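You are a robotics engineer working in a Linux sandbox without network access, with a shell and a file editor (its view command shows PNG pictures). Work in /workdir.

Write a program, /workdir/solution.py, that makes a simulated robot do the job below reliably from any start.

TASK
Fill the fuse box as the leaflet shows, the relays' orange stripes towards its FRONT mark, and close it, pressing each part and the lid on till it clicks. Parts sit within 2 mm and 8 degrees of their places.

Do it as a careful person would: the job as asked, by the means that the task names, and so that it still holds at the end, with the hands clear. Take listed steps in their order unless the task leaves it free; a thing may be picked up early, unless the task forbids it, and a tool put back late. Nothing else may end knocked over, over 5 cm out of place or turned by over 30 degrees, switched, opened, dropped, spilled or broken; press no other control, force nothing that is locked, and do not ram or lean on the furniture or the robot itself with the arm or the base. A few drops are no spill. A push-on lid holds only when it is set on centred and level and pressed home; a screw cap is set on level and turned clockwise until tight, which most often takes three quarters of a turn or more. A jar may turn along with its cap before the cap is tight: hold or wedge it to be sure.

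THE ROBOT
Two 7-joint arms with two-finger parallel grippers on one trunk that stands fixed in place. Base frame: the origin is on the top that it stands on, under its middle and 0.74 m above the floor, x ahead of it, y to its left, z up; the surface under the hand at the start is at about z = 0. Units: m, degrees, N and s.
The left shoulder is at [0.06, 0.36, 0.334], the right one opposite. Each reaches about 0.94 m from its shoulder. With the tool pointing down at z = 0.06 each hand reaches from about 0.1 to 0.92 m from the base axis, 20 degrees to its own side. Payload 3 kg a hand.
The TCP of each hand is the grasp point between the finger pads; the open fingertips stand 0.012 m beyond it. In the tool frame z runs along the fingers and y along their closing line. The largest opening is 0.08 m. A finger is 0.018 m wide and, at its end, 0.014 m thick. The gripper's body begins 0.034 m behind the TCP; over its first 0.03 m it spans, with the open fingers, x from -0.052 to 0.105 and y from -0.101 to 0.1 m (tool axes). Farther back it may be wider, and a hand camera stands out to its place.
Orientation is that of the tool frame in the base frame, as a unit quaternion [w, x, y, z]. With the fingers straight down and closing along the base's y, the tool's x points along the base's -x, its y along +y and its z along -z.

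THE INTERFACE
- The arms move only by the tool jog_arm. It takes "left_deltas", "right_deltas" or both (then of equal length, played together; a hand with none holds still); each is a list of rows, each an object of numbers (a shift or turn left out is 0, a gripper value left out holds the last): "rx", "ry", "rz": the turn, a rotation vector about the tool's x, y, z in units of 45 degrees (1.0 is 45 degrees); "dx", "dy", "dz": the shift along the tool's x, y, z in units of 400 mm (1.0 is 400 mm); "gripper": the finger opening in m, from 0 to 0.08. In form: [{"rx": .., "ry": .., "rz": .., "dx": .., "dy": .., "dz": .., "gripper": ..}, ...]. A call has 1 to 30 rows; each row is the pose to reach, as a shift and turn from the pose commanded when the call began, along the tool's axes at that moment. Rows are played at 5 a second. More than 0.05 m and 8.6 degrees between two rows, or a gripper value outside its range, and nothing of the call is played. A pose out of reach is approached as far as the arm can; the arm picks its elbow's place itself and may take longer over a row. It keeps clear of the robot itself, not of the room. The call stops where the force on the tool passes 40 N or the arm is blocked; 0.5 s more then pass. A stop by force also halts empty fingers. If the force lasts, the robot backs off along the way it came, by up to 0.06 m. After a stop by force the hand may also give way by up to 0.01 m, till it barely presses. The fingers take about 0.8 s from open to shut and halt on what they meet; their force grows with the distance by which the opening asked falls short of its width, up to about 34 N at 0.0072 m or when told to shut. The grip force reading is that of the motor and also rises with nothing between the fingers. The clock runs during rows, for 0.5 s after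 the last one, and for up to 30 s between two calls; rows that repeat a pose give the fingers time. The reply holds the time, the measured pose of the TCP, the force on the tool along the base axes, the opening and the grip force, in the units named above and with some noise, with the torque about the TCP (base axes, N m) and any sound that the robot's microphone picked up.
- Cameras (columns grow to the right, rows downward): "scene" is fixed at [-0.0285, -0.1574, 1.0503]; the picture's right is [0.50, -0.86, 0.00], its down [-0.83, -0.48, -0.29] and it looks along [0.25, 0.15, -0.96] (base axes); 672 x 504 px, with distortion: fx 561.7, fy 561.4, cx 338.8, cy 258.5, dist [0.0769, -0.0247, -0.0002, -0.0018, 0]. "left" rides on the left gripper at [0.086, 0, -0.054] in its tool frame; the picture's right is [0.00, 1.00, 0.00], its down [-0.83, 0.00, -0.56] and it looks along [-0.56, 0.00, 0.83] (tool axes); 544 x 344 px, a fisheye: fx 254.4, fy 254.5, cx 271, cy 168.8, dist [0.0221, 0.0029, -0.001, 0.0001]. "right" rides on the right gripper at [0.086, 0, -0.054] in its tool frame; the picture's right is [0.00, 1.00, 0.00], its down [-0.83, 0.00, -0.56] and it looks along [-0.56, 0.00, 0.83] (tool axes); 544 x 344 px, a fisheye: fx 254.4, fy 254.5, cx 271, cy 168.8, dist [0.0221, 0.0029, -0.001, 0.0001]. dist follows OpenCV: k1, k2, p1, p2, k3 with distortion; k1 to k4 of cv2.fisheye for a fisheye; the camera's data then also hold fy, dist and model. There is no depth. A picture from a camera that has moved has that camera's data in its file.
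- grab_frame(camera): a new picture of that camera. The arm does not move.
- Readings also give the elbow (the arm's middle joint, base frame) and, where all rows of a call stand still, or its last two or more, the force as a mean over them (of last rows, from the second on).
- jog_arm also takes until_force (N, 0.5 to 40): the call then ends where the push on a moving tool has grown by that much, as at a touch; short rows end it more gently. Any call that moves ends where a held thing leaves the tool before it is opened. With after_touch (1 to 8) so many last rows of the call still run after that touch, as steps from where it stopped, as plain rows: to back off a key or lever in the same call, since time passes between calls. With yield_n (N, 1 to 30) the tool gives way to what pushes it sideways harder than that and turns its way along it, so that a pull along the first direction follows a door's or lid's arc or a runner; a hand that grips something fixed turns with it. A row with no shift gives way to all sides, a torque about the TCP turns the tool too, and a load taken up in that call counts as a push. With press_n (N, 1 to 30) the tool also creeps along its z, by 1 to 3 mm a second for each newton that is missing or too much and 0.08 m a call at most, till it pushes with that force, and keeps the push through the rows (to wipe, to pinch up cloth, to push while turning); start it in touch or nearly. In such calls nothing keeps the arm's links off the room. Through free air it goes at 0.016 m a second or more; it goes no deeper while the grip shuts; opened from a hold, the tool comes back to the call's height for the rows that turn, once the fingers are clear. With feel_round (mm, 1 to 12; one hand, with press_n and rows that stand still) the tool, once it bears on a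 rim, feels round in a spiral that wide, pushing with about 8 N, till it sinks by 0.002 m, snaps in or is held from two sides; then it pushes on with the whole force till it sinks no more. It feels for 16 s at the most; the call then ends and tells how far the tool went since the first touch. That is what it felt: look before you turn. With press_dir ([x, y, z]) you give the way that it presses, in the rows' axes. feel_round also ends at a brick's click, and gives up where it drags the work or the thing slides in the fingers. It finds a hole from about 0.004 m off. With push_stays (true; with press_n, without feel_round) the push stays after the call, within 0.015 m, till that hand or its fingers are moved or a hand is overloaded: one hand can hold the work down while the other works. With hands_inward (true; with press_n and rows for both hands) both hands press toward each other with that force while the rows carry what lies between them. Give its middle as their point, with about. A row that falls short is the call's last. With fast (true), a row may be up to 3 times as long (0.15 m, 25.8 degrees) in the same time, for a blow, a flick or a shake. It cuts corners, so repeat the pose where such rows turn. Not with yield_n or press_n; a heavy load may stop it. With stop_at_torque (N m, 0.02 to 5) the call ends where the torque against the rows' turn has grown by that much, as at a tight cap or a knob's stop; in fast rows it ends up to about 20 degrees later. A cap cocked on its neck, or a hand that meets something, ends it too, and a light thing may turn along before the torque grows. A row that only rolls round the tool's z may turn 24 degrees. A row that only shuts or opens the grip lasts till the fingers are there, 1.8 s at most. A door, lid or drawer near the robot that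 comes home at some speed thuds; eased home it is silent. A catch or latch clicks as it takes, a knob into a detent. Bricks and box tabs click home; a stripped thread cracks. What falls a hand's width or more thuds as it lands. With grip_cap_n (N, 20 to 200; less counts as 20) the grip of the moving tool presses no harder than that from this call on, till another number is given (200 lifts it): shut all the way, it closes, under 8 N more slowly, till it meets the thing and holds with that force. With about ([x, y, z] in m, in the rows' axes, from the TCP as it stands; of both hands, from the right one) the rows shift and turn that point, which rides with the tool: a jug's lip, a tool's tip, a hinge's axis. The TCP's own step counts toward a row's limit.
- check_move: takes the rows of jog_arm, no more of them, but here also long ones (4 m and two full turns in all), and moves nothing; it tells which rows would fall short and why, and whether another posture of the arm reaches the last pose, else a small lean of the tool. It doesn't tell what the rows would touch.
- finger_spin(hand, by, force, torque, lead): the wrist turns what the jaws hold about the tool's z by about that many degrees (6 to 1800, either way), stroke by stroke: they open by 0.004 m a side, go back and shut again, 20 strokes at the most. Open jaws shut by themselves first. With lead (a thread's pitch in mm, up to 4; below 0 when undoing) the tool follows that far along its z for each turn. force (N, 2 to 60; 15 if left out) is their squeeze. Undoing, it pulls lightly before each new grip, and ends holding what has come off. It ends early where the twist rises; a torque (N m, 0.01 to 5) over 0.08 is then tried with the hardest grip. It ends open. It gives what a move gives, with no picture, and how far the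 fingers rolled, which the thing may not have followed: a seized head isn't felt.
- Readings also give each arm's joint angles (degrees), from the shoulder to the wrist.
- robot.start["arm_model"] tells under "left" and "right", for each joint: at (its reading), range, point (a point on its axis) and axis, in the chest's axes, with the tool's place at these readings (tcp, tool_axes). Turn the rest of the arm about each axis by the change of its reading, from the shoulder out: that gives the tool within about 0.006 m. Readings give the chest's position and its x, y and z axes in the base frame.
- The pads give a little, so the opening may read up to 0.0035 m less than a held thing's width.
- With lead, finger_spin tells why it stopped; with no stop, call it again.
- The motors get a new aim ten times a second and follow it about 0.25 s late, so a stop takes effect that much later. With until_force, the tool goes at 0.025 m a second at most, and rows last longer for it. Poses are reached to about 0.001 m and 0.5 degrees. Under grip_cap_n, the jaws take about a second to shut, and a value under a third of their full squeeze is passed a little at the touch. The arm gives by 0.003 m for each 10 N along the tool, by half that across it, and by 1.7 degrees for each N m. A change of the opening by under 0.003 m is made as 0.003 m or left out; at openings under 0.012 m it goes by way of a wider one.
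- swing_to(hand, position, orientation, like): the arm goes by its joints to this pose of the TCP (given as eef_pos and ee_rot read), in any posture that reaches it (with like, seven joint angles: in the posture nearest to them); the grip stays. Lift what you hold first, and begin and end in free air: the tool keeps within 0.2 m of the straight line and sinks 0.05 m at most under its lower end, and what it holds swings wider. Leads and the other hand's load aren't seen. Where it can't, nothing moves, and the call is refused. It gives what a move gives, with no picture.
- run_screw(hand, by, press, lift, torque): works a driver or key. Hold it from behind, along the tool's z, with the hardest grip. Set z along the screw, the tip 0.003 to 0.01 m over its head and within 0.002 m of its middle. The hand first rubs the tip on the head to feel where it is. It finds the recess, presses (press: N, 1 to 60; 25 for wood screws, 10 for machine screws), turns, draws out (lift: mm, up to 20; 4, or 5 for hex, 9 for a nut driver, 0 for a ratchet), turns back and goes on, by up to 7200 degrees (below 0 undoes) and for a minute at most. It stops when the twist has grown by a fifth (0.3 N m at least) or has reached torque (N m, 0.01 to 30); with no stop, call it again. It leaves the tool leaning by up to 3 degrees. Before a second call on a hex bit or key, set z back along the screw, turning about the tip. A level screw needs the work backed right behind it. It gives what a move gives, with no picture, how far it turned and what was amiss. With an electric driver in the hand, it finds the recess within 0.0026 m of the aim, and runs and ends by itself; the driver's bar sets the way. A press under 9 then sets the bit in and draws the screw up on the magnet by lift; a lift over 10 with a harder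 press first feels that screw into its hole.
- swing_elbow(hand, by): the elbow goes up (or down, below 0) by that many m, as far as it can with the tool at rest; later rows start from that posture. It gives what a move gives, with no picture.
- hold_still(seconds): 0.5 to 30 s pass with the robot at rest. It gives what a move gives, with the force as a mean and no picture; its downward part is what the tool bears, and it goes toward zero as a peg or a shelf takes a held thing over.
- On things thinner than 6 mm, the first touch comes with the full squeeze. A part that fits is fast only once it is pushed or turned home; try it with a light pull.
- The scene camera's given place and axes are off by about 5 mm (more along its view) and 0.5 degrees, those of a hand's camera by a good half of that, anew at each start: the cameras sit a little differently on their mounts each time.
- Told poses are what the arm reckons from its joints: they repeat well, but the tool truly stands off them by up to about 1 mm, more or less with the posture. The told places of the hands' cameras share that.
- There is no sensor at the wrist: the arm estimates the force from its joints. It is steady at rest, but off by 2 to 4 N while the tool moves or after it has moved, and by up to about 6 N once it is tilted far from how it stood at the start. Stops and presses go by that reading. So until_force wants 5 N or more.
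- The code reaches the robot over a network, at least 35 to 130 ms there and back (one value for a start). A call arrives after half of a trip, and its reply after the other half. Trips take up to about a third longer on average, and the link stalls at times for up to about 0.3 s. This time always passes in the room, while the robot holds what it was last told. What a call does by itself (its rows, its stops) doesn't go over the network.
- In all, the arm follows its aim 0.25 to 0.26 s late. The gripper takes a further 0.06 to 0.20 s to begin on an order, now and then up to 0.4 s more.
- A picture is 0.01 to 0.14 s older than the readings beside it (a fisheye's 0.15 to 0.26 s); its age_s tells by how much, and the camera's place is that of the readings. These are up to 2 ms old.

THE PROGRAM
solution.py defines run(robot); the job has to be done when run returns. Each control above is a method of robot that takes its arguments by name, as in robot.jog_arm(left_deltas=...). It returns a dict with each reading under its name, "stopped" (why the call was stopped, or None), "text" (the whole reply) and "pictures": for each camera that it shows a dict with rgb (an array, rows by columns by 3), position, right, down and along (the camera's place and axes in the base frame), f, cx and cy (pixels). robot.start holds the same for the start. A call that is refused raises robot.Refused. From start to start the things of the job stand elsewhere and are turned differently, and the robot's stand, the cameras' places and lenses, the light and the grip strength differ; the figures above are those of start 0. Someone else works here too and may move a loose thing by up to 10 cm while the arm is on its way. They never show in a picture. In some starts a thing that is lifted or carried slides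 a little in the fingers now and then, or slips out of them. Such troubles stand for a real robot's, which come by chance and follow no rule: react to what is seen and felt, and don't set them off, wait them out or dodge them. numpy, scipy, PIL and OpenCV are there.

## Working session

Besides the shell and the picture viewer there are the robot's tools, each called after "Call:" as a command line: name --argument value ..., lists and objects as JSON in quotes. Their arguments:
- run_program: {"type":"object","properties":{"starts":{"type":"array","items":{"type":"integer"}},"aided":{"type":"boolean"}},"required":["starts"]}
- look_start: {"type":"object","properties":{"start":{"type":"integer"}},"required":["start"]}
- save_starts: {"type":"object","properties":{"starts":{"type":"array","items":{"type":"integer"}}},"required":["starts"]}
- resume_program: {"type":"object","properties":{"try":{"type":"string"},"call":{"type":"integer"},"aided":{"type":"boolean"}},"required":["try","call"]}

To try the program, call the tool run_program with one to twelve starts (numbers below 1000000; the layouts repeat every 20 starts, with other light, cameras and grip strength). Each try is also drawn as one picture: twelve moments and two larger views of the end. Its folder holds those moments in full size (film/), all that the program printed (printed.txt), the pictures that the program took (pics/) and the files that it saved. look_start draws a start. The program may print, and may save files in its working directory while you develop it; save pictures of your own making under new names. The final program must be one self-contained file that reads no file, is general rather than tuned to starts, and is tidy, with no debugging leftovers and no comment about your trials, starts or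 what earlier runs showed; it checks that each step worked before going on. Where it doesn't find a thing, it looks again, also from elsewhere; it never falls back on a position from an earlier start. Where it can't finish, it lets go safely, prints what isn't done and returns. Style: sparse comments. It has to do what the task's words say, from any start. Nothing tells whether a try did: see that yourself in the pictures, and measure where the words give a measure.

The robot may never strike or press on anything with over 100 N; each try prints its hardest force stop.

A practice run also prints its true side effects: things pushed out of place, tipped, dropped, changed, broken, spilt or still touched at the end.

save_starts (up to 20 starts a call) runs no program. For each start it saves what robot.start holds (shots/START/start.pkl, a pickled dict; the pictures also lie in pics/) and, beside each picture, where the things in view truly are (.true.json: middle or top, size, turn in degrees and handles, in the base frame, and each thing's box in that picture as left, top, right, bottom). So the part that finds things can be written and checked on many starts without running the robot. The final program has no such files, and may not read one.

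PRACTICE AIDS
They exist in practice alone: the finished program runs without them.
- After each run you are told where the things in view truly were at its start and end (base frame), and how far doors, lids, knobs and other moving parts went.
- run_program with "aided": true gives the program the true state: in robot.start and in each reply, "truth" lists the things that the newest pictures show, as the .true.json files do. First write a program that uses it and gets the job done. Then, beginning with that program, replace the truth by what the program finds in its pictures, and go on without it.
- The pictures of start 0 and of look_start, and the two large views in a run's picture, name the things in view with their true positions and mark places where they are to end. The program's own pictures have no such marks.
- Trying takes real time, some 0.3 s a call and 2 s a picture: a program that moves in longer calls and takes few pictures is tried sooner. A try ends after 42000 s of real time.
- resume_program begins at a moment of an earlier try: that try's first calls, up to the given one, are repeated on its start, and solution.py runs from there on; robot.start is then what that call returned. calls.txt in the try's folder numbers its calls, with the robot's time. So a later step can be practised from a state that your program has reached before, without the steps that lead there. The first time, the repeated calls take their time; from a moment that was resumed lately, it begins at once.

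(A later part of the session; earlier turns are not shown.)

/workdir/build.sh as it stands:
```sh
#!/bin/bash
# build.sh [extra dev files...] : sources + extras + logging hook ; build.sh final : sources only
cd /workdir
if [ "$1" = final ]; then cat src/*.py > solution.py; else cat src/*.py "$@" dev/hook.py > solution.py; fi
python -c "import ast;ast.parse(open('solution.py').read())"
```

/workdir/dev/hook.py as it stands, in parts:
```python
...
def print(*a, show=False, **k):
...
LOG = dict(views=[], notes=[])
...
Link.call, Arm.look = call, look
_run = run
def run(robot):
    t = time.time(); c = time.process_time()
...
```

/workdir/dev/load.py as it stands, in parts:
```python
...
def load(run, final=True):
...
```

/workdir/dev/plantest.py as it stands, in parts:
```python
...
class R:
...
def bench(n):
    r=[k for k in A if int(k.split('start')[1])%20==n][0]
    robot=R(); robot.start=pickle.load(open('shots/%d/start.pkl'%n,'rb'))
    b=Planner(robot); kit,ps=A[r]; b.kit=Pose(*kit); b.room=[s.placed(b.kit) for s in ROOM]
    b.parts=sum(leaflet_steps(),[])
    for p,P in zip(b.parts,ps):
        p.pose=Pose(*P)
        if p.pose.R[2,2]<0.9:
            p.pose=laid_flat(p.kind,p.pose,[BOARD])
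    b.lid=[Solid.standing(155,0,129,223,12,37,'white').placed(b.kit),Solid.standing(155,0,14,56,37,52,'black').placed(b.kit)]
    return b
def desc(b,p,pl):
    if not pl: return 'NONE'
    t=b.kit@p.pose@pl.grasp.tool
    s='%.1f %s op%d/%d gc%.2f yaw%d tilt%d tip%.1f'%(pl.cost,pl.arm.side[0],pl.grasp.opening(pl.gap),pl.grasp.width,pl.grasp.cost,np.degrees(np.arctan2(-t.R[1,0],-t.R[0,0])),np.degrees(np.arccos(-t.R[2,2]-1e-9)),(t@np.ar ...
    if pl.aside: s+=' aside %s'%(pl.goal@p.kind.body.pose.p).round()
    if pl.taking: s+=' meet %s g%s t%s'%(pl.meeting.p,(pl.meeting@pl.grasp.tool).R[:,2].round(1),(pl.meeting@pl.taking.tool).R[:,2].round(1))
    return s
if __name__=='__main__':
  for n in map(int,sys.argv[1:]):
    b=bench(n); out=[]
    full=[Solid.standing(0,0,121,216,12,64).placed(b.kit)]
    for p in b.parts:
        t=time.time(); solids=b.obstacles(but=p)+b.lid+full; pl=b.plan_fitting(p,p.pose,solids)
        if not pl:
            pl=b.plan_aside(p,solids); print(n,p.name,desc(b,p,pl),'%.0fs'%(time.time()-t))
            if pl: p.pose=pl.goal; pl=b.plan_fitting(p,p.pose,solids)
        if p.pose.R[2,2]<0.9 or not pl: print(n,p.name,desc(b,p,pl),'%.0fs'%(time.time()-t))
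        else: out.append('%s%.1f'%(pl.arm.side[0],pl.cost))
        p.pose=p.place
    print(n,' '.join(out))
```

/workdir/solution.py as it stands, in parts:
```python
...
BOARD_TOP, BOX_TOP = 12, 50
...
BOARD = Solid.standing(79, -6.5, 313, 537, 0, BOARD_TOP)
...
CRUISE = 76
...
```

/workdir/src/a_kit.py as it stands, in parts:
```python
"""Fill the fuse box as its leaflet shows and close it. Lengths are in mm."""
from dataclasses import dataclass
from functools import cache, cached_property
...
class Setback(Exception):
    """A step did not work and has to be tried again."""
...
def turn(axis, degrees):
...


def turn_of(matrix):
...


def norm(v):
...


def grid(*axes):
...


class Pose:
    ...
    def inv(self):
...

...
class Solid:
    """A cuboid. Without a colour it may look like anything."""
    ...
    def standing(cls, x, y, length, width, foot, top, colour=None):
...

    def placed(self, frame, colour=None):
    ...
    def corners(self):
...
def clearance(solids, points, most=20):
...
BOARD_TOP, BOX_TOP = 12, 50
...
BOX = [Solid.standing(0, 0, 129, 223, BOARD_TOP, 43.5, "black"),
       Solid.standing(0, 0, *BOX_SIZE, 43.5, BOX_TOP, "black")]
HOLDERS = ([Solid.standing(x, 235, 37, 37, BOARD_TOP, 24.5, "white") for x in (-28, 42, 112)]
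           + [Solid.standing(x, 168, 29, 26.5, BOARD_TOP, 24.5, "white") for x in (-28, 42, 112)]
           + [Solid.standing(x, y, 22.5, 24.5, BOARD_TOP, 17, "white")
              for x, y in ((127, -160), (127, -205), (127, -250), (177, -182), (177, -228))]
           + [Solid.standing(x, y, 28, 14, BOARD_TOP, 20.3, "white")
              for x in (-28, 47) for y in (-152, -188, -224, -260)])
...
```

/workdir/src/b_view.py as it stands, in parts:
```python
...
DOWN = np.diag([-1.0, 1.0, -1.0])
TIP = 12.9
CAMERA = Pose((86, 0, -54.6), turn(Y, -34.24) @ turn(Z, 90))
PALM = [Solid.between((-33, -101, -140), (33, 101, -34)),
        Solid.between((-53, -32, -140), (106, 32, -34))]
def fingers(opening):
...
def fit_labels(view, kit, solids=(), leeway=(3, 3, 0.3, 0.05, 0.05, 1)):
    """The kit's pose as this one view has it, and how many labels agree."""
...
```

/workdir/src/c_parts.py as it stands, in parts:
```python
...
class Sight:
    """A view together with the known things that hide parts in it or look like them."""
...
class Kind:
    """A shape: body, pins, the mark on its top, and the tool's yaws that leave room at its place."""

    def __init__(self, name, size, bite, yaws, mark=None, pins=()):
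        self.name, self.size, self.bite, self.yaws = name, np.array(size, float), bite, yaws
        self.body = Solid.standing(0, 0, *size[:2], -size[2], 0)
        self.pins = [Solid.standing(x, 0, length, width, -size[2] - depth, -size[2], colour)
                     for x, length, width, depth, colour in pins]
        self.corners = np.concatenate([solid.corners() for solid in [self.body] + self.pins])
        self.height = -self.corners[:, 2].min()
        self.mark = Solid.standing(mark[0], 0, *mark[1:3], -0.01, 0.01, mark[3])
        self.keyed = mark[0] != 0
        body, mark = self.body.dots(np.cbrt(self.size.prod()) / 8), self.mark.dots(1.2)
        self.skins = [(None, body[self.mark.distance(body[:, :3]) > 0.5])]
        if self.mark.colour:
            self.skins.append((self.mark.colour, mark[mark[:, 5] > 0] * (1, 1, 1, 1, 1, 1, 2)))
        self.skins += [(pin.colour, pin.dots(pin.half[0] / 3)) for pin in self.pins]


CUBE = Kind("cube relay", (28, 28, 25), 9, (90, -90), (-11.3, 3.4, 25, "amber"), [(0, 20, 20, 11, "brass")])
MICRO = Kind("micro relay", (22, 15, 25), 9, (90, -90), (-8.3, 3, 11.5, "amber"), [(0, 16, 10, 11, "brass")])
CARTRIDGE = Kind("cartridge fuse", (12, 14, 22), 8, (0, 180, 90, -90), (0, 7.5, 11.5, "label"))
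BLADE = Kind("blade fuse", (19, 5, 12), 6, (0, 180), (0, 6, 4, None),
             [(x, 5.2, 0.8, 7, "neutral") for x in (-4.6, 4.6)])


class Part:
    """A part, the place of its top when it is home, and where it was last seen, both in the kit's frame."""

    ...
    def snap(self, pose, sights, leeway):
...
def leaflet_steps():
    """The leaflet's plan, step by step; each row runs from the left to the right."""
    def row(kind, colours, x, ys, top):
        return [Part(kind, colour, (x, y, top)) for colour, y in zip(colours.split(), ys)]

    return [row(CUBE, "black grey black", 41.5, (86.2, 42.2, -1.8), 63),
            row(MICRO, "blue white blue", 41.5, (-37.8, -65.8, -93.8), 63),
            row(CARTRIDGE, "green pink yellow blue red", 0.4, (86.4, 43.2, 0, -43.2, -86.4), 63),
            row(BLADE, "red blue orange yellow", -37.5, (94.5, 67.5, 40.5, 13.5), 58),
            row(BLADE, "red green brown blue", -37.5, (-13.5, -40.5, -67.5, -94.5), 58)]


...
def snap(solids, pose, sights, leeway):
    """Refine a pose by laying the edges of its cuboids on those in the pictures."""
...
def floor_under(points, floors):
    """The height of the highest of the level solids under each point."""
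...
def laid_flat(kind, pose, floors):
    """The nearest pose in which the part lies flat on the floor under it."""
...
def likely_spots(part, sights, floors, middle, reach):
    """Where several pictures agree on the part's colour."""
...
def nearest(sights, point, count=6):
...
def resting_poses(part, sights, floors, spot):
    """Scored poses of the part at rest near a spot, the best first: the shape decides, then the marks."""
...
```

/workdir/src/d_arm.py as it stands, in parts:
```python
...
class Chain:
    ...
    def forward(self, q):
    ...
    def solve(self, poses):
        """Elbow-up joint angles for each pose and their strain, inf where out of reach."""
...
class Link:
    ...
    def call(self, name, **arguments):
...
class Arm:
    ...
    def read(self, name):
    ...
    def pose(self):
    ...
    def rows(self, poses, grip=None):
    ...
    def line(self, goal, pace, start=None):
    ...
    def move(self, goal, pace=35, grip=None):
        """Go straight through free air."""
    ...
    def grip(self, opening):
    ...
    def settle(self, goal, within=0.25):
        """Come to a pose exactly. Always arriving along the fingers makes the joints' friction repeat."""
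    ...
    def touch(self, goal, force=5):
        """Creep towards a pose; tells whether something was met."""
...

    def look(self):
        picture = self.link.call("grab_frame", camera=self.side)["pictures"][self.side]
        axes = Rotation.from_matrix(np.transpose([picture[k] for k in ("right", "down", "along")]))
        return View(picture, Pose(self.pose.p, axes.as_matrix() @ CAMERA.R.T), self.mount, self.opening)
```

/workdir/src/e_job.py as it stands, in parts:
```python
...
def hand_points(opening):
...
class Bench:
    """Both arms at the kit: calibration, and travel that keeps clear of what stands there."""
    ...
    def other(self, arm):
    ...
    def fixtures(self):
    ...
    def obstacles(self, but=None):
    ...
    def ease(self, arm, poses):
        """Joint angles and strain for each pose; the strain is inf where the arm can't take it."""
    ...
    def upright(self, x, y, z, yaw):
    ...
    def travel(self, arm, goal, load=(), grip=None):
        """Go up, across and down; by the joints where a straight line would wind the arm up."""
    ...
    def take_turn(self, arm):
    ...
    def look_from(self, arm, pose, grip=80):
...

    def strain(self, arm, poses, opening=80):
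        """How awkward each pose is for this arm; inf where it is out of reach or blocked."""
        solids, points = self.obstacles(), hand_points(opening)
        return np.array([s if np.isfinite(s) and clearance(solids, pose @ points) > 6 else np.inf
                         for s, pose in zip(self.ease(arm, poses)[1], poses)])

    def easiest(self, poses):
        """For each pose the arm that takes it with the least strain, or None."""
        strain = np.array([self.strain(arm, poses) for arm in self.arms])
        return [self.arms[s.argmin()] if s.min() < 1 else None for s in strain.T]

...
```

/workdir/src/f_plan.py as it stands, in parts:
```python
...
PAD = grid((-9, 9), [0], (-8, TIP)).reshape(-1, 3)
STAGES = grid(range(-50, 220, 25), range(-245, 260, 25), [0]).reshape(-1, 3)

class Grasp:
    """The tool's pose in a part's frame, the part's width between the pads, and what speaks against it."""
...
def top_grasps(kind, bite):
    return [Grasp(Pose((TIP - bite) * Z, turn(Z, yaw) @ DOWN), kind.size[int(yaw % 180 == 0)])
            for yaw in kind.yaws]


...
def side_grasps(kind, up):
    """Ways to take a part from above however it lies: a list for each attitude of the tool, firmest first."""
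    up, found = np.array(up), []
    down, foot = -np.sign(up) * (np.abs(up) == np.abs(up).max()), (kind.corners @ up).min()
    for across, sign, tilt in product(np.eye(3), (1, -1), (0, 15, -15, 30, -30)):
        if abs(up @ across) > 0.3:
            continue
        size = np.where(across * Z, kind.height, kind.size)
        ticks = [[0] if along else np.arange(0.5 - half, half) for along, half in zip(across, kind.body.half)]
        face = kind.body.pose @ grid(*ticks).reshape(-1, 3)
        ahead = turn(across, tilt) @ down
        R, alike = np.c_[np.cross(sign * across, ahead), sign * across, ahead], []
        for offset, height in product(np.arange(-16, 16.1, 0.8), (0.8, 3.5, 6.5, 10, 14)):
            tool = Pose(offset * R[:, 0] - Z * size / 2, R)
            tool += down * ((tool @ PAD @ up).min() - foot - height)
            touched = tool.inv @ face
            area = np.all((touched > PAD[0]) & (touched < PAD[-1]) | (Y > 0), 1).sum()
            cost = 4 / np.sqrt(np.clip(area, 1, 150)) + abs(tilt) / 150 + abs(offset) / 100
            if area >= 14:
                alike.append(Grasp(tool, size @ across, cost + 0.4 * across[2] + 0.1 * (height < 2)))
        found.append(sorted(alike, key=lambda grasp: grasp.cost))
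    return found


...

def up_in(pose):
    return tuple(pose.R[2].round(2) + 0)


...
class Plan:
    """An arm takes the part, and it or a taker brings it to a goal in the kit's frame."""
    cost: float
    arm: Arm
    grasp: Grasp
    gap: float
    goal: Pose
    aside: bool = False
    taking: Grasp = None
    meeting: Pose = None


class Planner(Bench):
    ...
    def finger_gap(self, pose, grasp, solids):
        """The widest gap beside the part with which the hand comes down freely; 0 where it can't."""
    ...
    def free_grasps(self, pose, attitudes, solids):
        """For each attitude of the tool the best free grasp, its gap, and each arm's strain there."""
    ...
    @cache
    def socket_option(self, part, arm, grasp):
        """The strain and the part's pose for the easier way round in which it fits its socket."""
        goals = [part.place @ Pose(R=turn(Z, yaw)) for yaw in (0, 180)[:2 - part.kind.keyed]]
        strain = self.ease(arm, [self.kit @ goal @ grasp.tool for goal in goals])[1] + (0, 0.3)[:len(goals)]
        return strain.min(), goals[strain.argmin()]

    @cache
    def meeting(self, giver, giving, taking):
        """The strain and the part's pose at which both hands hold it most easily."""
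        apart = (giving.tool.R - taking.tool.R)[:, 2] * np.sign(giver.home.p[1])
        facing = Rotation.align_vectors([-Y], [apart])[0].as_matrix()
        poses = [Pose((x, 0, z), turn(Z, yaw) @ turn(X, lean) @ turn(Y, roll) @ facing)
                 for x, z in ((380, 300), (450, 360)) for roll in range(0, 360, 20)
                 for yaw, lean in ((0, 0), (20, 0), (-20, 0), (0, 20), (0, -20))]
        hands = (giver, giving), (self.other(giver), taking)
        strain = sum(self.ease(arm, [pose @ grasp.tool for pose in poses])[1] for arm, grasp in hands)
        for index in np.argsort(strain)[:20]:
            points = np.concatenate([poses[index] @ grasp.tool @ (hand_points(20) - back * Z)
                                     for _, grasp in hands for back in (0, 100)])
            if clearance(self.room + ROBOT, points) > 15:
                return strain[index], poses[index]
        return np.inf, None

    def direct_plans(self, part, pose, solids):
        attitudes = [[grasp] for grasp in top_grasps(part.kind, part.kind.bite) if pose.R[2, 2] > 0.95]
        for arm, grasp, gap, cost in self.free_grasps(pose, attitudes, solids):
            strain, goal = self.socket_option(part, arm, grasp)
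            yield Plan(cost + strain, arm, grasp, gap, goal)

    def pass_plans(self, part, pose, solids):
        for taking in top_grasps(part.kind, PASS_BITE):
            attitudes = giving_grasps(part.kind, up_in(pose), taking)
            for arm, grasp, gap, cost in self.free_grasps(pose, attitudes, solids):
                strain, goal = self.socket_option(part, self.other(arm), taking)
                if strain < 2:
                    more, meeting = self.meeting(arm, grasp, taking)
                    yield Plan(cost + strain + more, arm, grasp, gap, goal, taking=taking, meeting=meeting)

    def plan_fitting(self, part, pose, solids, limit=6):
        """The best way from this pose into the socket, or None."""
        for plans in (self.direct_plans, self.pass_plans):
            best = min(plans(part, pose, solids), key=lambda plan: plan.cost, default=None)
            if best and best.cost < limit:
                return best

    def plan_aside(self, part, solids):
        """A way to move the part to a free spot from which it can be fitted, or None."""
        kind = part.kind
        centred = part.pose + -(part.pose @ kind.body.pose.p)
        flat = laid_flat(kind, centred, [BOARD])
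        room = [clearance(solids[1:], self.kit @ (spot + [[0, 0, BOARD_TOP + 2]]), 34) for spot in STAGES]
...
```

View /workdir/v.png

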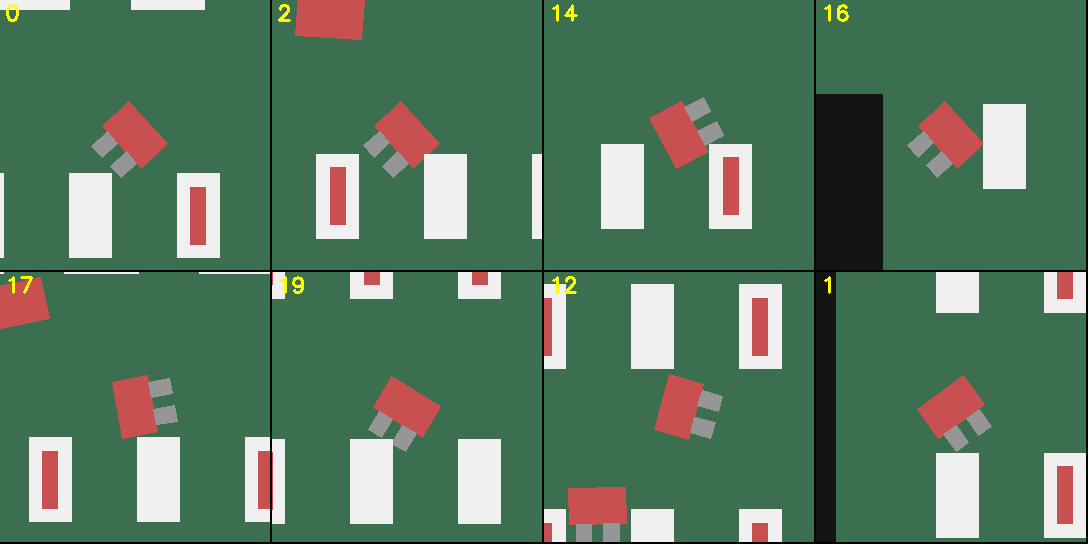

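```bash
cd /workdir && python - <<'E'
s=open('src/c_parts.py').read()
s=s.replace('''    """A shape: body, pins, the mark on its top, and the tool's yaws that leave room at its place."""

    def __init__(self, name, size, bite, yaws, mark=None, pins=()):
        self.name, self.size, self.bite, self.yaws = name, np.array(size, float), bite, yaws
''','''    """A shape: body, pins and the mark on its top; bite is how deep the fingers take it."""

    def __init__(self, name, size, bite, mark, pins=()):
        self.name, self.size, self.bite = name, np.array(size, float), bite
''')
s=s.replace("9, (90, -90), ","9, ").replace("8, (0, 180, 90, -90), ","8, ").replace("6, (0, 180), (0, 6, 4, None),\n             [","6, (0, 6, 4, None), [")
s=s.replace('''for x in (-4.6, 4.6)])
''','''for x in (-4.6, 4.6)])
# The lid's handle is its body; the clear shell says nothing in a picture.
LID = Kind("lid", (14, 56, 15), 10.5, (0, 1, 1, None), [(0, 129, 223, 25, "white")])
LID.skins = LID.skins[:1]
''')
s=s.replace('''-37.5, (-13.5, -40.5, -67.5, -94.5), 58)]''','''-37.5, (-13.5, -40.5, -67.5, -94.5), 58),
            row(LID, "black", 0, [0], 83.5)]''')
open('src/c_parts.py','w').write(s)

s=open('src/f_plan.py').read()
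s=s.replace("STAGES = grid(range(-50, 220, 25), range(-245, 260, 25), [0])","STAGES = grid(range(-50, 220, 25), range(-240, 240, 25), [0])")
s=s.replace('''    return [Grasp(Pose((TIP - bite) * Z, turn(Z, yaw) @ DOWN), kind.size[int(yaw % 180 == 0)])
            for yaw in kind.yaws]
''','''    return [Grasp(Pose((TIP - bite) * Z, turn(Z, yaw) @ DOWN), width, 4 / np.sqrt(bite * min(length, 18)))
            for yaws, (length, width) in (((0, 180), kind.size[:2]), ((90, -90), kind.size[1::-1]))
            for yaw in yaws if width < 40]
''')
s=s.replace('''ticks = [[0] if along else np.arange(0.5 - half, half) for along''','''ticks = [[0] if along else np.arange(0.25 - half, half, 0.5) for along''')
s=s.replace("(0.8, 3.5, 6.5, 10, 14)","(0.8, 3.5, 7, 10, 13.5)")
s=s.replace('''            touched = tool.inv @ face
            area = np.all((touched > PAD[0]) & (touched < PAD[-1]) | (Y > 0), 1).sum()
''','''            x, _, z = (tool.inv @ face).T
            area = np.sum((np.abs(x) < 8.5) & (z < TIP - 0.7) & (z > -8)) / 4
''')
s=s.replace('''    goal: Pose
    aside: bool = False
''','''    goal: Pose
''').replace('''    cost: float
    arm: Arm''','''    action: str
    cost: float
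    arm: Arm''')
a=s.index("    @cache\n    def socket_option"); b=s.index("    @cache\n    def meeting")
s=s[:a]+'''    def socket_option(self, part, arm, grasp):
        """The strain and the part's pose for the easier way round in which it fits its socket."""
        goals = [part.place @ Pose(R=turn(Z, yaw)) for yaw in (0, 180)[:2 - part.kind.keyed]]
        solids = self.obstacles(but=part)
        strain = self.ease(arm, [self.kit @ goal @ grasp.tool for goal in goals])[1] + (0, 0.3)[:len(goals)]
        strain += [0 if self.finger_gap(goal, grasp, solids) > 2 else np.inf for goal in goals]
        return strain.min(), goals[strain.argmin()]

'''+s[b:]
s=s.replace("yield Plan(cost + strain, arm",'yield Plan("fit", cost + strain, arm')
s=s.replace("yield Plan(cost + strain + more, arm, grasp, gap, goal, taking=taking, meeting=meeting)",'yield Plan("pass", cost + strain + more + 2 * taking.cost, arm, grasp, gap, goal, taking, meeting)')
s=s.replace("limit=6)","limit=7)")
a=s.index("    def plan_aside")
s=s[:a]+'''    def free_poses(self, part, pose, solids):
        """Poses like this one, but on the freest spots of the board, each with a cost."""
        flat = laid_flat(part.kind, pose + -(pose @ part.kind.body.pose.p), [BOARD])
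        room = [clearance(higher(solids, BOARD_TOP), self.kit @ (spot + [BOARD_TOP * Z]), 40) for spot in STAGES]
        return [(Pose(STAGES[i], turn(Z, yaw)) @ flat, (40 - room[i]) / 10)
                for i in np.argsort(room)[:-11:-1] for yaw in range(0, 360, 30)]

    def plan_aside(self, part, solids):
        """A way to lift the part to a free spot from which it can be fitted, or None."""
        goals, plans = self.free_poses(part, part.pose, solids), []
        grasps = self.free_grasps(part.pose, side_grasps(part.kind, up_in(part.pose)), self.obstacles(but=part))
        for arm, grasp, gap, cost in sorted(grasps, key=lambda g: g[3])[:3]:
            strain = self.ease(arm, [self.kit @ goal @ grasp.tool for goal, _ in goals])[1]
            plans += [Plan("aside", cost + s + more, arm, grasp, gap, goal)
                      for (goal, more), s in zip(goals, strain) if s < 2]
        plans.sort(key=lambda plan: plan.cost)
        for limit, plan in product((5, 7), plans[:60]):
            if self.finger_gap(plan.goal, plan.grasp, solids) and self.plan_fitting(part, plan.goal, solids, limit):
                return plan

    def plan_drag(self, part):
        """A way to draw the part out of a tight spot under the closed fingertips, or None."""
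        skin = np.concatenate([solid.skin(2) for solid in part.solids(part.pose)])
        middle, (foot, top) = part.pose @ part.kind.body.pose.p, np.percentile(skin[:, 2], (0, 100))
        solids = higher(self.obstacles(but=part), foot + 2)

        def room(shift):
            return clearance(solids, self.kit @ (skin + shift), 17)

        shifts = [length * turn(Z, angle) @ X for angle in range(0, 360, 15) for length in (10, 16, 24)]
        shifts = [shift for shift in shifts if room(shift) > room(0) + 2
                  and all(room(share * shift) > min(room(0) - 0.1, 1) for share in (0.1, 0.3, 0.6))
                  and floor_under(middle + 1.5 * shift, [BOARD]) == floor_under(middle, [BOARD])]
        offsets = sorted(grid(*[range(-8, 9, 2)] * 2, [0]).reshape(-1, 3), key=norm)[:49]
        for shift in sorted(shifts, key=lambda shift: norm(shift) / 4 - room(shift))[:8]:
            for offset in offsets:
                tools = [self.upright(*(middle + offset)[:2], top + TIP, yaw) for yaw in range(0, 360, 30)]
                tools = [tool for tool in tools if all(
                    clearance(solids, (tool + self.kit.R @ shift * share) @ hand_points(0)) > 1.2 for share in (0, 0.5, 1))]
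                for arm, tool in zip(self.easiest(tools, blocked=False) if tools else [], tools):
                    if arm:
                        grasp = Grasp((self.kit @ part.pose).inv @ tool, 0)
                        return Plan("drag", 0, arm, grasp, 0, part.pose + shift)
'''
s=s.replace('''def up_in(pose):''','''def higher(solids, level):
    return [solid for solid in solids if solid.corners()[:, 2].max() > level + 0.5]


def up_in(pose):''')
s=s.replace("self.easiest(tools, blocked=False)","self.easiest(tools, 0, 1)")
open('src/f_plan.py','w').write(s)

s=open('src/e_job.py').read()
s=s.replace("def strain(self, arm, poses, opening=80):","def strain(self, arm, poses, opening=80, room=6):").replace("pose @ points) > 6 else np.inf","pose @ points) > room else np.inf")
s=s.replace('''    def easiest(self, poses):''','''    def easiest(self, poses):''')
open('src/e_job.py','w').write(s)
s=open('src/f_plan.py').read()
s=s.replace('''                for arm, tool in zip(self.easiest(tools, 0, 1) if tools else [], tools):
                    if arm:
                        grasp = Grasp((self.kit @ part.pose).inv @ tool, 0)
                        return Plan("drag", 0, arm, grasp, 0, part.pose + shift)
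''','''                plans = [Plan("drag", strain, arm, Grasp((self.kit @ part.pose).inv @ tool, 0), 0, part.pose + shift)
                         for arm in self.arms if tools for tool, strain in zip(tools, self.ease(arm, tools)[1])
                         if strain < 1]
                if plans:
                    return min(plans, key=lambda plan: plan.cost)
''')
open('src/f_plan.py','w').write(s)
s=open('src/e_job.py').read()
s=s.replace("def strain(self, arm, poses, opening=80, room=6):","def strain(self, arm, poses, opening=80):").replace("pose @ points) > room else np.inf","pose @ points) > 6 else np.inf")
open('src/e_job.py','w').write(s)

s=open('dev/plantest.py').read()
s=s.replace("    b.lid=[Solid.standing(155,0,129,223,12,37,'white').placed(b.kit),Solid.standing(155,0,14,56,37,52,'black').placed(b.kit)]\n","    b.parts[-1].pose=Pose((155,0,52))\n")
s=s.replace("if pl.aside: s+=' aside %s'%(pl.goal@p.kind.body.pose.p).round()","if pl.action in('aside','drag'): s+=' %s %s'%(pl.action,((pl.goal@p.kind.body.pose.p)-(pl.action=='drag')*(p.pose@p.kind.body.pose.p)).round())")
s=s.replace("    if pl.taking: s+=' meet %s g%s t%s'%(pl.meeting.p,(pl.meeting@pl.grasp.tool).R[:,2].round(1),(pl.meeting@pl.taking.tool).R[:,2].round(1))\n","    if pl.taking: s+=' pass w%d'%pl.taking.width\n")
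s=s[:s.index("if __name__")]+'''if __name__=='__main__':
  for n in map(int,sys.argv[1:]):
    b=bench(n); out=[]
    full=[Solid.standing(0,0,121,216,12,64).placed(b.kit)]
    for p in b.parts:
        t=time.time(); loose=p.pose.R[2,2]<0.9; solids=b.obstacles(but=p)+full*int(loose); line=''
        for _ in range(4):
            pl=b.plan_fitting(p,p.pose,solids) or b.plan_aside(p,solids) or b.plan_drag(p)
            line+=' | '+desc(b,p,pl)
            if not pl or pl.action in('fit','pass'): break
            p.pose=pl.goal
        if loose or _ or not pl: print(n,p.name[:9],line,'%.0fs'%(time.time()-t))
        else: out.append('%s%.1f'%(pl.arm.side[0],pl.cost))
        p.pose=p.place
    if n in (2,5,17,19,18,16): print(n,' '.join(out))
'''
open('dev/plantest.py','w').write(s)
E
(OMP_NUM_THREADS=1 timeout 570 python -u dev/plantest.py 0 1 2 3 5 8 9 > /tmp/a.txt 2>&1 &
OMP_NUM_THREADS=1 timeout 570 python -u dev/plantest.py 12 14 16 17 18 19 > /tmp/b.txt 2>&1; wait); cat /tmp/a.txt /tmp/b.txt | cut -c1-230 | sed 's/tilt0 //g; s/  */ /g'
```

```text
0 green car | 1.2 l op22/14 gc0.50 yaw-71 tip19.0 aside [175. 160. 18.] | 2.0 l op22/14 gc0.43 yaw48 tip15.5 pass w12 55s
0 red cartr | 2.3 r op22/14 gc0.56 yaw-153 tip19.0 pass w12 4s
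0 blue blad | 0.0 l op12/0 gc0.00 yaw0 tip17.0 drag [14. -8. 0.] | 1.7 l op27/19 gc0.72 yaw-46 tip12.8 aside [200. 160. 14.] | 3.6 r op27/19 gc1.27 yaw-16 tip12.8 pass w5 7s
1 blue micr | 3.1 r op30/22 gc1.00 yaw140 tip25.5 pass w22 11s
1 yellow bl | 2.4 l op27/19 gc1.06 yaw-144 tilt15 tip12.8 aside [175. 210. 14.] | 3.6 r op27/19 gc1.27 yaw125 tip12.8 pass w5 8s
1 green bla | 3.4 l op27/19 gc1.59 yaw-104 tilt15 tip12.8 aside [175. 235. 14.] | 3.6 r op27/19 gc1.27 yaw75 tip12.8 pass w5 7s
2 black cub | 0.9 r op36/28 gc0.33 yaw-179 tip26.5 aside [175. 235. 36.] | 0.9 r op36/28 gc0.31 yaw30 tip39.0 33s
2 pink cart | 2.3 l op22/14 gc0.56 yaw-93 tip19.0 pass w12 5s
2 red blade | 0.9 l op13/5 gc0.33 yaw0 tip23.5 aside [200. 160. 25.] | 1.0 r op13/5 gc0.38 yaw-29 tip25.0 27s
2 orange bl | 0.9 l op13/5 gc0.33 yaw0 tip23.5 aside [200. 160. 25.] | 1.3 r op13/5 gc0.38 yaw-29 tip25.0 14s
2 red blade | 0.0 l op12/0 gc0.00 yaw-119 tip17.0 drag [23. -6. 0.] | 1.8 l op27/19 gc0.76 yaw133 tip12.8 aside [200. 235. 14.] | 3.6 l op27/19 gc1.27 yaw-166 tip12.8 pass w5 14s
2 r0.9 r0.9 r0.9 r0.9 r1.0 r1.0 r1.0 l1.0 l1.0 r2.5 l1.4 l1.0 l1.0 l1.0 r0.8
3 blue micr | 3.1 r op30/22 gc1.00 yaw42 tip25.5 pass w22 6s
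3 blue micr | 3.1 r op30/22 gc1.00 yaw-27 tip25.5 pass w22 5s
3 yellow bl | 3.1 l op27/19 gc1.43 yaw-79 tilt15 tip12.8 aside [175. 235. 14.] | 3.6 r op27/19 gc1.27 yaw70 tip12.8 pass w5 6s
5 r0.9 r0.9 r0.9 r0.9 r1.0 l1.0 r1.0 l1.0 l1.0 l1.0 l1.0 l1.6 l1.2 l1.1 l1.0 l1.0 l1.0 l1.0 l1.0 r0.8
8 blue blad | 2.3 l op27/19 gc1.04 yaw-98 tip12.8 aside [200. 210. 14.] | 4.3 r op27/19 gc1.27 yaw-68 tip12.8 pass w5 5s
9 orange bl | 2.8 l op27/19 gc0.87 yaw-93 tip7.0 pass w5 25s
12 blue blad | 2.3 l op22/19 gc0.80 yaw-104 tip12.8 aside [175. 185. 14.] | 3.6 l op27/19 gc1.27 yaw45 tip12.8 pass w5 6s
12 yellow bl | 3.6 l op27/19 gc1.65 yaw-110 tilt15 tip12.8 aside [175. 235. 14.] | 3.6 r op27/19 gc1.27 yaw69 tip12.8 pass w5 8s
12 blue blad | 2.3 l op27/19 gc1.02 yaw-89 tip12.8 aside [175. 210. 14.] | 3.6 r op27/19 gc1.27 yaw120 tip12.8 pass w5 4s
14 blue blad | 0.0 l op12/0 gc0.00 yaw-89 tip17.0 drag [23. 6. 0.] | 1.7 l op27/19 gc0.72 yaw-61 tip12.8 aside [175. 235. 14.] | 3.6 r op27/19 gc1.27 yaw28 tip12.8 pass w5 7s
16 blue micr | 3.1 r op30/22 gc1.00 yaw169 tip25.5 pass w22 10s
16 red blade | 3.6 l op27/19 gc1.27 yaw-178 tip12.8 pass w5 1s
16 green bla | NONE 33s
16 blue blad | 0.2 l op12/0 gc0.00 yaw90 tip17.0 drag [24. 0. 0.] | 2.3 l op27/19 gc1.02 yaw163 tip12.8 aside [200. 235. 15.] | 3.6 l op27/19 gc1.27 yaw-76 tip12.8 pass w5 9s
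16 r0.9 r0.9 r0.9 r0.9 r0.9 r1.0 r1.0 l1.0 l1.0 l1.0 r1.1 r1.2 l1.2 l1.0 l1.0 l0.8
17 pink cart | 2.3 l op22/14 gc0.56 yaw-78 tip19.0 pass w12 10s
17 blue blad | 2.7 l op22/19 gc1.02 yaw10 tip12.8 aside [175. 160. 14.] | 3.6 r op27/19 gc1.27 yaw40 tip12.8 pass w5 5s
17 r0.9 r0.9 r1.1 r1.1 r1.3 l0.9 l1.0 l1.0 l1.0 l1.0 l1.1 l1.0 l1.0 l1.0 l1.0 l1.0 l1.0 l0.8
18 orange bl | 2.5 l op13/5 gc0.72 yaw-59 tip7.0 pass w5 23s
18 yellow bl | 2.9 l op22/19 gc1.12 yaw-74 tilt15 tip12.8 aside [200. 235. 14.] | 3.6 l op27/19 gc1.27 yaw-164 tip12.8 pass w5 7s
18 r0.9 r0.9 r0.9 r0.9 r0.9 r0.9 r1.0 r1.0 r1.0 l1.0 l1.0 r1.0 r1.0 l1.2 r1.0 l1.0 l1.0 r0.8
19 red blade | 1.7 l op27/19 gc0.72 yaw124 tip0.8 aside [200. 235. 14.] | 3.6 r op27/19 gc1.27 yaw4 tip12.8 pass w5 2s
19 blue blad | 0.0 l op12/0 gc0.00 yaw-30 tip17.0 drag [14. -8. 0.] | 1.7 l op27/19 gc0.73 yaw-31 tip12.8 aside [200. 235. 14.] | 3.6 r op27/19 gc1.27 yaw-1 tip12.8 pass w5 6s
19 r0.9 l0.9 r1.1 l0.9 l1.1 l0.9 l1.0 l1.0 l1.0 l1.0 l1.0 l1.0 l1.0 l1.0 l1.0 l1.0 l1.0 l0.8
```

```bash
cd /workdir && cat > /tmp/t.py <<'E'
import sys; sys.argv=['x']; __name__='y'
exec(open('/workdir/dev/plantest.py').read())
b=bench(2); arm=b.arms[1]
print(np.degrees(arm.chain.limits))
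for y in (94.5,67.5,40.5,13.5,-13.5):
    poses=[b.upright(-37.5,y,65,yaw) for yaw in (0,180,90,-90)]
    q,s=arm.chain.solve(poses); at=arm.chain.forward(q)[0]
    print(y,'r%.0f'%norm((poses[0].p-arm.chain.points[0])[:2]),s,np.degrees(q[0]).round(),norm(at[0]-poses[0].p).round(1),np.degrees(q[1]).round()[6])
print([(p.name[:4],p.pose.p[:2]) for p in b.parts[11:19]])
E
python /tmp/t.py
```

```text
[[-164.  -99. -164.    6. -164.  -33. -209.]
 [ 164.   99.  164.  174.  164.  179.  119.]]
94.5 r250 [inf inf inf inf] [ 64.  -5.   0. 174.   0.   3.  64.] 81.5 -116.0
67.5 r274 [inf inf inf inf] [ 67.  -1.  -0. 174.   0.   4.  67.] 31.4 -113.0
40.5 r299 [inf inf inf inf] [ 69.   2.  -0. 173.   0.   5.  69.] 0.0 -111.0
13.5 r325 [0.43 0.43 0.77 0.43] [ 71.   4.   0. 168.   0.   7.  70.] 0.0 -109.0
-13.5 r350 [0.14 0.14 0.4  0.14] [ 72.   7.   0. 164.   0.   9.  72.] 0.0 -108.0
[('red ', array([ -28., -260.])), ('blue', array([  47., -224.])), ('oran', array([  47., -260.])), ('yell', array([ -28., -152.])), ('red ', array([  71.59, -179.48])), ('gree', array([  47., -152.])), ('brow', array([ -28., -188.])), ('blue', array([ -28., -224.]))]
```

```bash
cd /workdir && python - <<'E'
s=open('src/f_plan.py').read()
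s=s.replace("if area >= 14:","if area >= max(14, len(face) / 32):")
open('src/f_plan.py','w').write(s)
s=open('src/d_arm.py').read()
s=s.replace('''    def look(self):''','''    def press(self, poses, force, **options):
        """Play the rows while pushing straight down with a force."""
        down = (-Z @ self.aim.R).tolist()
        self.link.call("jog_arm", **{self.side + "_deltas": self.rows(poses)}, press_n=force, press_dir=down, **options)
        self.aim = poses[-1] + (self.pose.p - poses[-1].p) * Z

    def look(self):''')
open('src/d_arm.py','w').write(s)
s=open('src/a_kit.py').read()
s=s.replace("from dataclasses","from contextlib import suppress\nfrom dataclasses")
open('src/a_kit.py','w').write(s)
E
cat > src/g_find.py <<'E'


# ---------------------------------------------------------------- taking stock

ZONES = ((10, -215), (150, -205), (42, 200))
LID_REST = Pose((155, 0, 52))
KIND_IN_HOLDER = {18.5: (CUBE, 49), 14.5: (MICRO, 49), 11.25: (CARTRIDGE, 34), 14: (BLADE, 32.5)}


class Lost(Setback):
    """A part is not where it was thought to be."""


class Stock(Planner):
    """Keeps track of where each part lies."""

    def __init__(self, robot):
        super().__init__(robot)
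        self.steps = leaflet_steps()
        self.parts = sum(self.steps, [])

    def floors(self):
        return self.fixtures()[:1 + len(BOX)]

    def sights(self, views, part, more=()):
        things = self.obstacles(but=part) + list(more)
        return [Sight(view, things) for view in views]

    def views_from(self, poses):
        """Pictures from those of the poses that an arm can take."""
        views, takers = [], self.easiest(poses)
        for arm in sorted(self.arms, key=lambda arm: -arm.pose.gap(arm.home)[0]):
            for pose in [pose for pose, taker in zip(poses, takers) if taker is arm]:
                with suppress(Setback):
                    views.append(self.look_from(arm, pose))
        return views

    def views_around(self, spots, height=120):
        return self.views_from([self.upright(x, y, height, yaw) for x, y in spots for yaw in (-90, 0, 90, 180)])

    def survey(self):
        """Find the parts that stand in the holders, then those that lie about."""
        lid = self.parts[-1]
        lid.pose = lid.pose or LID_REST
        views = self.views_around(ZONES)
        sights, guesses = self.sights(views, None), []
        for holder in HOLDERS:
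            kind, top = KIND_IN_HOLDER[holder.half[0]]
            pose = Pose((*holder.pose.p[:2], top))
            near = nearest(sights, self.kit @ pose.p)
            guesses += [(part.quality(self.kit @ pose, near), part, pose) for part in self.parts if part.kind is kind]
        for quality, part, pose in sorted(guesses, key=lambda guess: -guess[0]):
            if quality > -0.3 and not part.pose and all(other.pose is not pose for other in self.parts):
                part.pose = pose
        for part in self.parts:
            if not part.pose:
                self.find(part, views, (40, 0), (210, 380))

    def find(self, part, views, middle, reach):
        """Search the pictures for the part within a reach of a point of the kit's plan."""
        sights, floors, found = self.sights(views, part), self.floors(), []
        for spot in likely_spots(part, sights, floors, self.kit @ (*middle, 0), reach):
            if near := nearest(sights, spot + 8 * Z):
                score, pose = resting_poses(part, near, floors, spot)[0]
                if part.quality(pose, near) > 0.25:
                    found.append((score, part.snap(pose, near, (1, 1, 1, 2, 2, 2))))
        part.pose = self.at_rest(part, max(found, key=lambda f: f[0])[1]) if found else None
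        print("find", part.name, len(views), [round(f[0]) for f in found], part.pose and (part.pose.p, part.pose.R[:, 2], part.pose.R[:, 0]))
        return bool(found)

    def at_rest(self, part, pose):
        """A measured pose in the kit's frame; what lies nearly flat lies quite flat."""
        flat = laid_flat(part.kind, pose, self.floors())
        off, skew = pose.gap(flat)
        return self.kit.inv @ (flat if off < 2.5 and skew < 6 else pose)

    def search(self, part):
        """Look for a part round where it was last, then all over the table."""
        last = part.pose and (part.pose @ part.kind.body.pose.p)[:2]
        if part.pose and self.find(part, self.views_around([last]), last, (60, 60)):
            return
        wide = self.views_around([(60, -190), (60, 190), (20, 0)], 230)
        for spot in likely_spots(part, self.sights(wide, part), self.floors(), self.kit @ (40, 0, 0), (300, 480)):
            spot = (self.kit.inv @ spot)[:2]
            if self.find(part, self.views_around([spot]), spot, (50, 50)):
                return
        raise Setback(f"the {part.name} is nowhere to be seen")

    def measure(self, part, pose, sights, floors=()):
        """The part's exact pose from close pictures, given one that is nearly right."""
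        rough = part.fit(pose, sights, floors or [BOARD], (1.5, 1.5, 0.7, 1, 1, 3), 2)[1]
        near = pose + (rough @ part.kind.body.pose.p - pose @ part.kind.body.pose.p)
        near = rough if pose.gap(rough)[1] > 5 else near
        fine = part.snap(near, sights, (1, 1, 1, 2, 2, 2))
        quality = part.quality(fine, sights)
        print("measure", part.name, "q%.2f" % quality, "rough", rough.p - pose.p, turn_of(rough.R @ pose.R.T), "fine", fine.p - pose.p, turn_of(fine.R @ pose.R.T))
        off, skew = pose.gap(fine)
        if quality < 0 or off > 4 or skew > 10:
            raise Lost(f"the {part.name} is not where it was seen")
        return fine
E
cat > src/h_job.py <<'E'


# ---------------------------------------------------------------- handling the parts

def squared(kind, held, width):
    """A part's pose in the tool's frame once the pads have centred and aligned it."""
    across = held.R[:, np.abs(held.R[1]).argmax()]
    R = Rotation.align_vectors([Y * np.sign(across[1])], [across])[0].as_matrix() @ held.R
    middle = -Z * (kind.height if width == kind.height else kind.size[2]) / 2
    return Pose((held @ middle) * (1, 0, 1) - R @ middle, R)


class Job(Stock):
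    def __init__(self, robot):
        super().__init__(robot)
        self.load = None

    def hold(self, arm, part, held):
        self.load, part.pose = (arm, part, held), None

    def sight_in(self, arm, part, tool, opening):
        """Come to stand over a grasp, looking at the part from above and from the side."""
        back = max(45, CRUISE - 4 + TIP - tool.p[2])
        looks = [tool @ Pose((shift, 0, -back)) for shift in (-55, -35, 25, 0)]
        self.travel(arm, looks[np.argmax(self.strain(arm, looks, opening) < 3)], grip=opening)
        views = [arm.look()]
        arm.move(tool @ Pose(-Z * back))
        arm.move(tool @ Pose(-Z * 32))
        return views + [arm.look()]

    def approach(self, part, plan):
        """Measure the part from over it; gives its pose and the tool's."""
        arm, pose, opening = plan.arm, self.kit @ part.pose, plan.grasp.opening(plan.gap) * bool(plan.gap)
        self.take_turn(arm)
        views = self.sight_in(arm, part, pose @ plan.grasp.tool, opening)
        fine = self.measure(part, pose, self.sights(views, part), self.floors())
        spin = turn(Z, turn_of(fine.R @ pose.R.T)[2])
        middle = part.kind.body.pose.p
        pose = Pose(fine @ middle - spin @ pose.R @ middle, spin @ pose.R)
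        part.pose = self.kit.inv @ pose
        return pose, pose @ plan.grasp.tool

    def close_on(self, arm, part, tool, width):
        depth = max(-(arm.aim.inv @ tool @ tool.inv @ self.kit @ part.pose @ part.kind.corners)[:, 2].min(), 0) if False else 0
        arm.settle(tool @ Pose(-Z * 14), 0.4)
        if arm.touch(tool, 6) and arm.pose.gap(tool)[0] > 2:
            arm.move(tool @ Pose(-Z * 30))
            raise Lost(f"the fingers met something beside the {part.name}")
        arm.grip(0)
        if not -3.6 < arm.opening - width < 1.2:
            arm.grip(width + 8)
            arm.move(tool @ Pose(-Z * 30))
            raise Lost(f"the fingers did not close on the {part.name}")

    def pick(self, part, plan):
        arm = plan.arm
        pose, tool = self.approach(part, plan)
        self.close_on(arm, part, tool, plan.grasp.width)
        self.hold(arm, part, squared(part.kind, arm.pose.inv @ pose, plan.grasp.width))
        print("held", self.load[2].p, turn_of(self.load[2].R @ plan.grasp.tool.R))
        arm.move(arm.aim + 18 * Z, 6)

    def carry(self, pose):
        """Bring the held part to a pose."""
        arm, part, held = self.load
        self.travel(arm, pose @ held.inv, part.solids(held))
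        if arm.opening < 2:
            self.load = None
            raise Lost(f"the {part.name} slipped out of the fingers")

    def let_go(self, pose, gap=3):
        arm, part, _ = self.load
        arm.grip(max(arm.opening + 2 * gap + 1, 13))
        self.load, part.pose = None, self.kit.inv @ pose
        arm.move(arm.aim + 22 * Z, 8)

    def set_down(self, goal):
        arm, part, held = self.load
        self.carry(self.kit @ goal + 12 * Z)
        arm.touch(self.kit @ goal @ held.inv + -2 * Z)
        self.let_go(self.kit @ goal)

    def drag(self, part, plan):
        arm, shift = plan.arm, self.kit.R @ (plan.goal.p - part.pose.p)
        _, tool = self.approach(part, plan)
        arm.move(tool + 6 * Z)
        arm.touch(tool + -3 * Z)
        arm.press([arm.aim] * 3 + arm.line(arm.aim + shift, 2), 7)
        arm.move(arm.aim + 20 * Z)
        part.pose = plan.goal
        self.search(part)

    def hand_over(self, plan):
        giver, part, held = self.load
        taker, opening = self.other(giver), plan.taking.opening(4)
        tool = plan.meeting @ plan.grasp.tool
        self.travel(giver, tool @ Pose(-100 * Z), part.solids(held))
        self.travel(taker, plan.meeting @ plan.taking.tool @ Pose(-140 * Z), grip=opening)
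        giver.move(tool)
        pose, views = giver.pose @ held, []
        for offset in ((-55, 0, -50), (0, 0, -32)):
            taker.move(pose @ plan.taking.tool @ Pose(offset))
            views.append(taker.look())
        hand = [solid.placed(giver.pose, "grey") for solid in fingers(giver.opening) + PALM]
        fine = self.measure(part, pose, self.sights(views, part, hand))
        pose = fine
        self.close_on(taker, part, pose @ plan.taking.tool, plan.taking.width)
        giver.grip(plan.grasp.opening(3))
        self.hold(taker, part, squared(part.kind, taker.pose.inv @ pose, plan.taking.width))
        giver.move(giver.aim @ Pose(-15 * Z), 8)
        giver.move(giver.aim @ Pose(-110 * Z))
        self.take_turn(taker)

    def insert(self, goal):
        arm, part, held = self.load
        depth = BOX_TOP + part.kind.height - goal.p[2]
        self.carry(self.kit @ goal + (depth + 6) * Z)
        view = arm.look()
        things = self.obstacles()
        kit, count = fit_labels(view, self.kit, things + part.solids(view.tool @ held))
        seen = view.tool.inv @ part.snap(view.tool @ held, [Sight(view, things)], (0.4, 0.4, 0.4, 1, 1, 1))
        print("insert", part.name, arm.side, "labels", count, kit.p - self.kit.p, turn_of(kit.R @ self.kit.R.T), "seen", seen.p - held.p, turn_of(seen.R @ held.R.T), "q%.2f" % part.quality(view.tool @ seen, [Sight(view, things)]))
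        home = kit @ goal @ held.inv
        arm.settle(home + (depth + 1.5) * Z)
        clicks, log = self.link.clicks, []
        for force in (7, 14, 21):
            arm.press([arm.aim] * 7, force)
            log.append("%.1f%s" % ((arm.pose.p - home.p)[2], "*" * (self.link.clicks > clicks)))
        self.let_go(self.kit @ goal)
        arm.grip(0)
        top = Pose(kit @ goal.p + TIP * Z, arm.aim.R)
        arm.move(top + 8 * Z)
        arm.press([arm.aim] * 9, 27)
        log.append("tip %.1f%s" % ((arm.pose.p - top.p)[2], "*" * (self.link.clicks > clicks)))
        print("RESULT", part.name, arm.side, count, *log)
        arm.move(arm.aim + 15 * Z)
        part.home = True

    def advance(self, part, plan):
        print("PLAN", part.name, plan.action, plan.arm.side, "%.1f" % plan.cost)
        if plan.action == "drag":
            return self.drag(part, plan)
        self.pick(part, plan)
        if plan.action == "aside":
            return self.set_down(plan.goal)
        if plan.action == "pass":
            self.hand_over(plan)
        self.insert(plan.goal)


def run(robot):
    job = Job(robot)
    job.register()
    job.survey()
    for part in job.parts[:-1]:
        for _ in range(3):
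            if not part.home:
                solids = job.obstacles(but=part)
                job.advance(part, job.plan_fitting(part, part.pose, solids) or job.plan_aside(part, solids) or job.plan_drag(part))
E
python - <<'E'
s=open('/workdir/src/h_job.py').read()
import re
s=re.sub(r"        depth = max\(-\(arm.aim.inv.*\n","",s)
open('/workdir/src/h_job.py','w').write(s)
s=open('/workdir/dev/hook.py').read()
s=s.replace('''_run = run
''','''_register = Bench.register
def register(self):
    LOG['job'] = None
    _register(self)
    LOG['kit'] = (self.kit.p, self.kit.R)
    LOG['arms'] = {a.side: (a.bias, a.mount.p, a.mount.R) for a in self.arms}
    LOG['first'] = len(LOG['views'])
    print('kit', self.kit.p, turn_of(self.kit.R), [(a.bias, a.mount.p, turn_of((CAMERA.inv @ a.mount).R)) for a in self.arms])
Bench.register = register
_run = run
''')
open('/workdir/dev/hook.py','w').write(s)
E
./build.sh && echo ok
```

```text
ok
```

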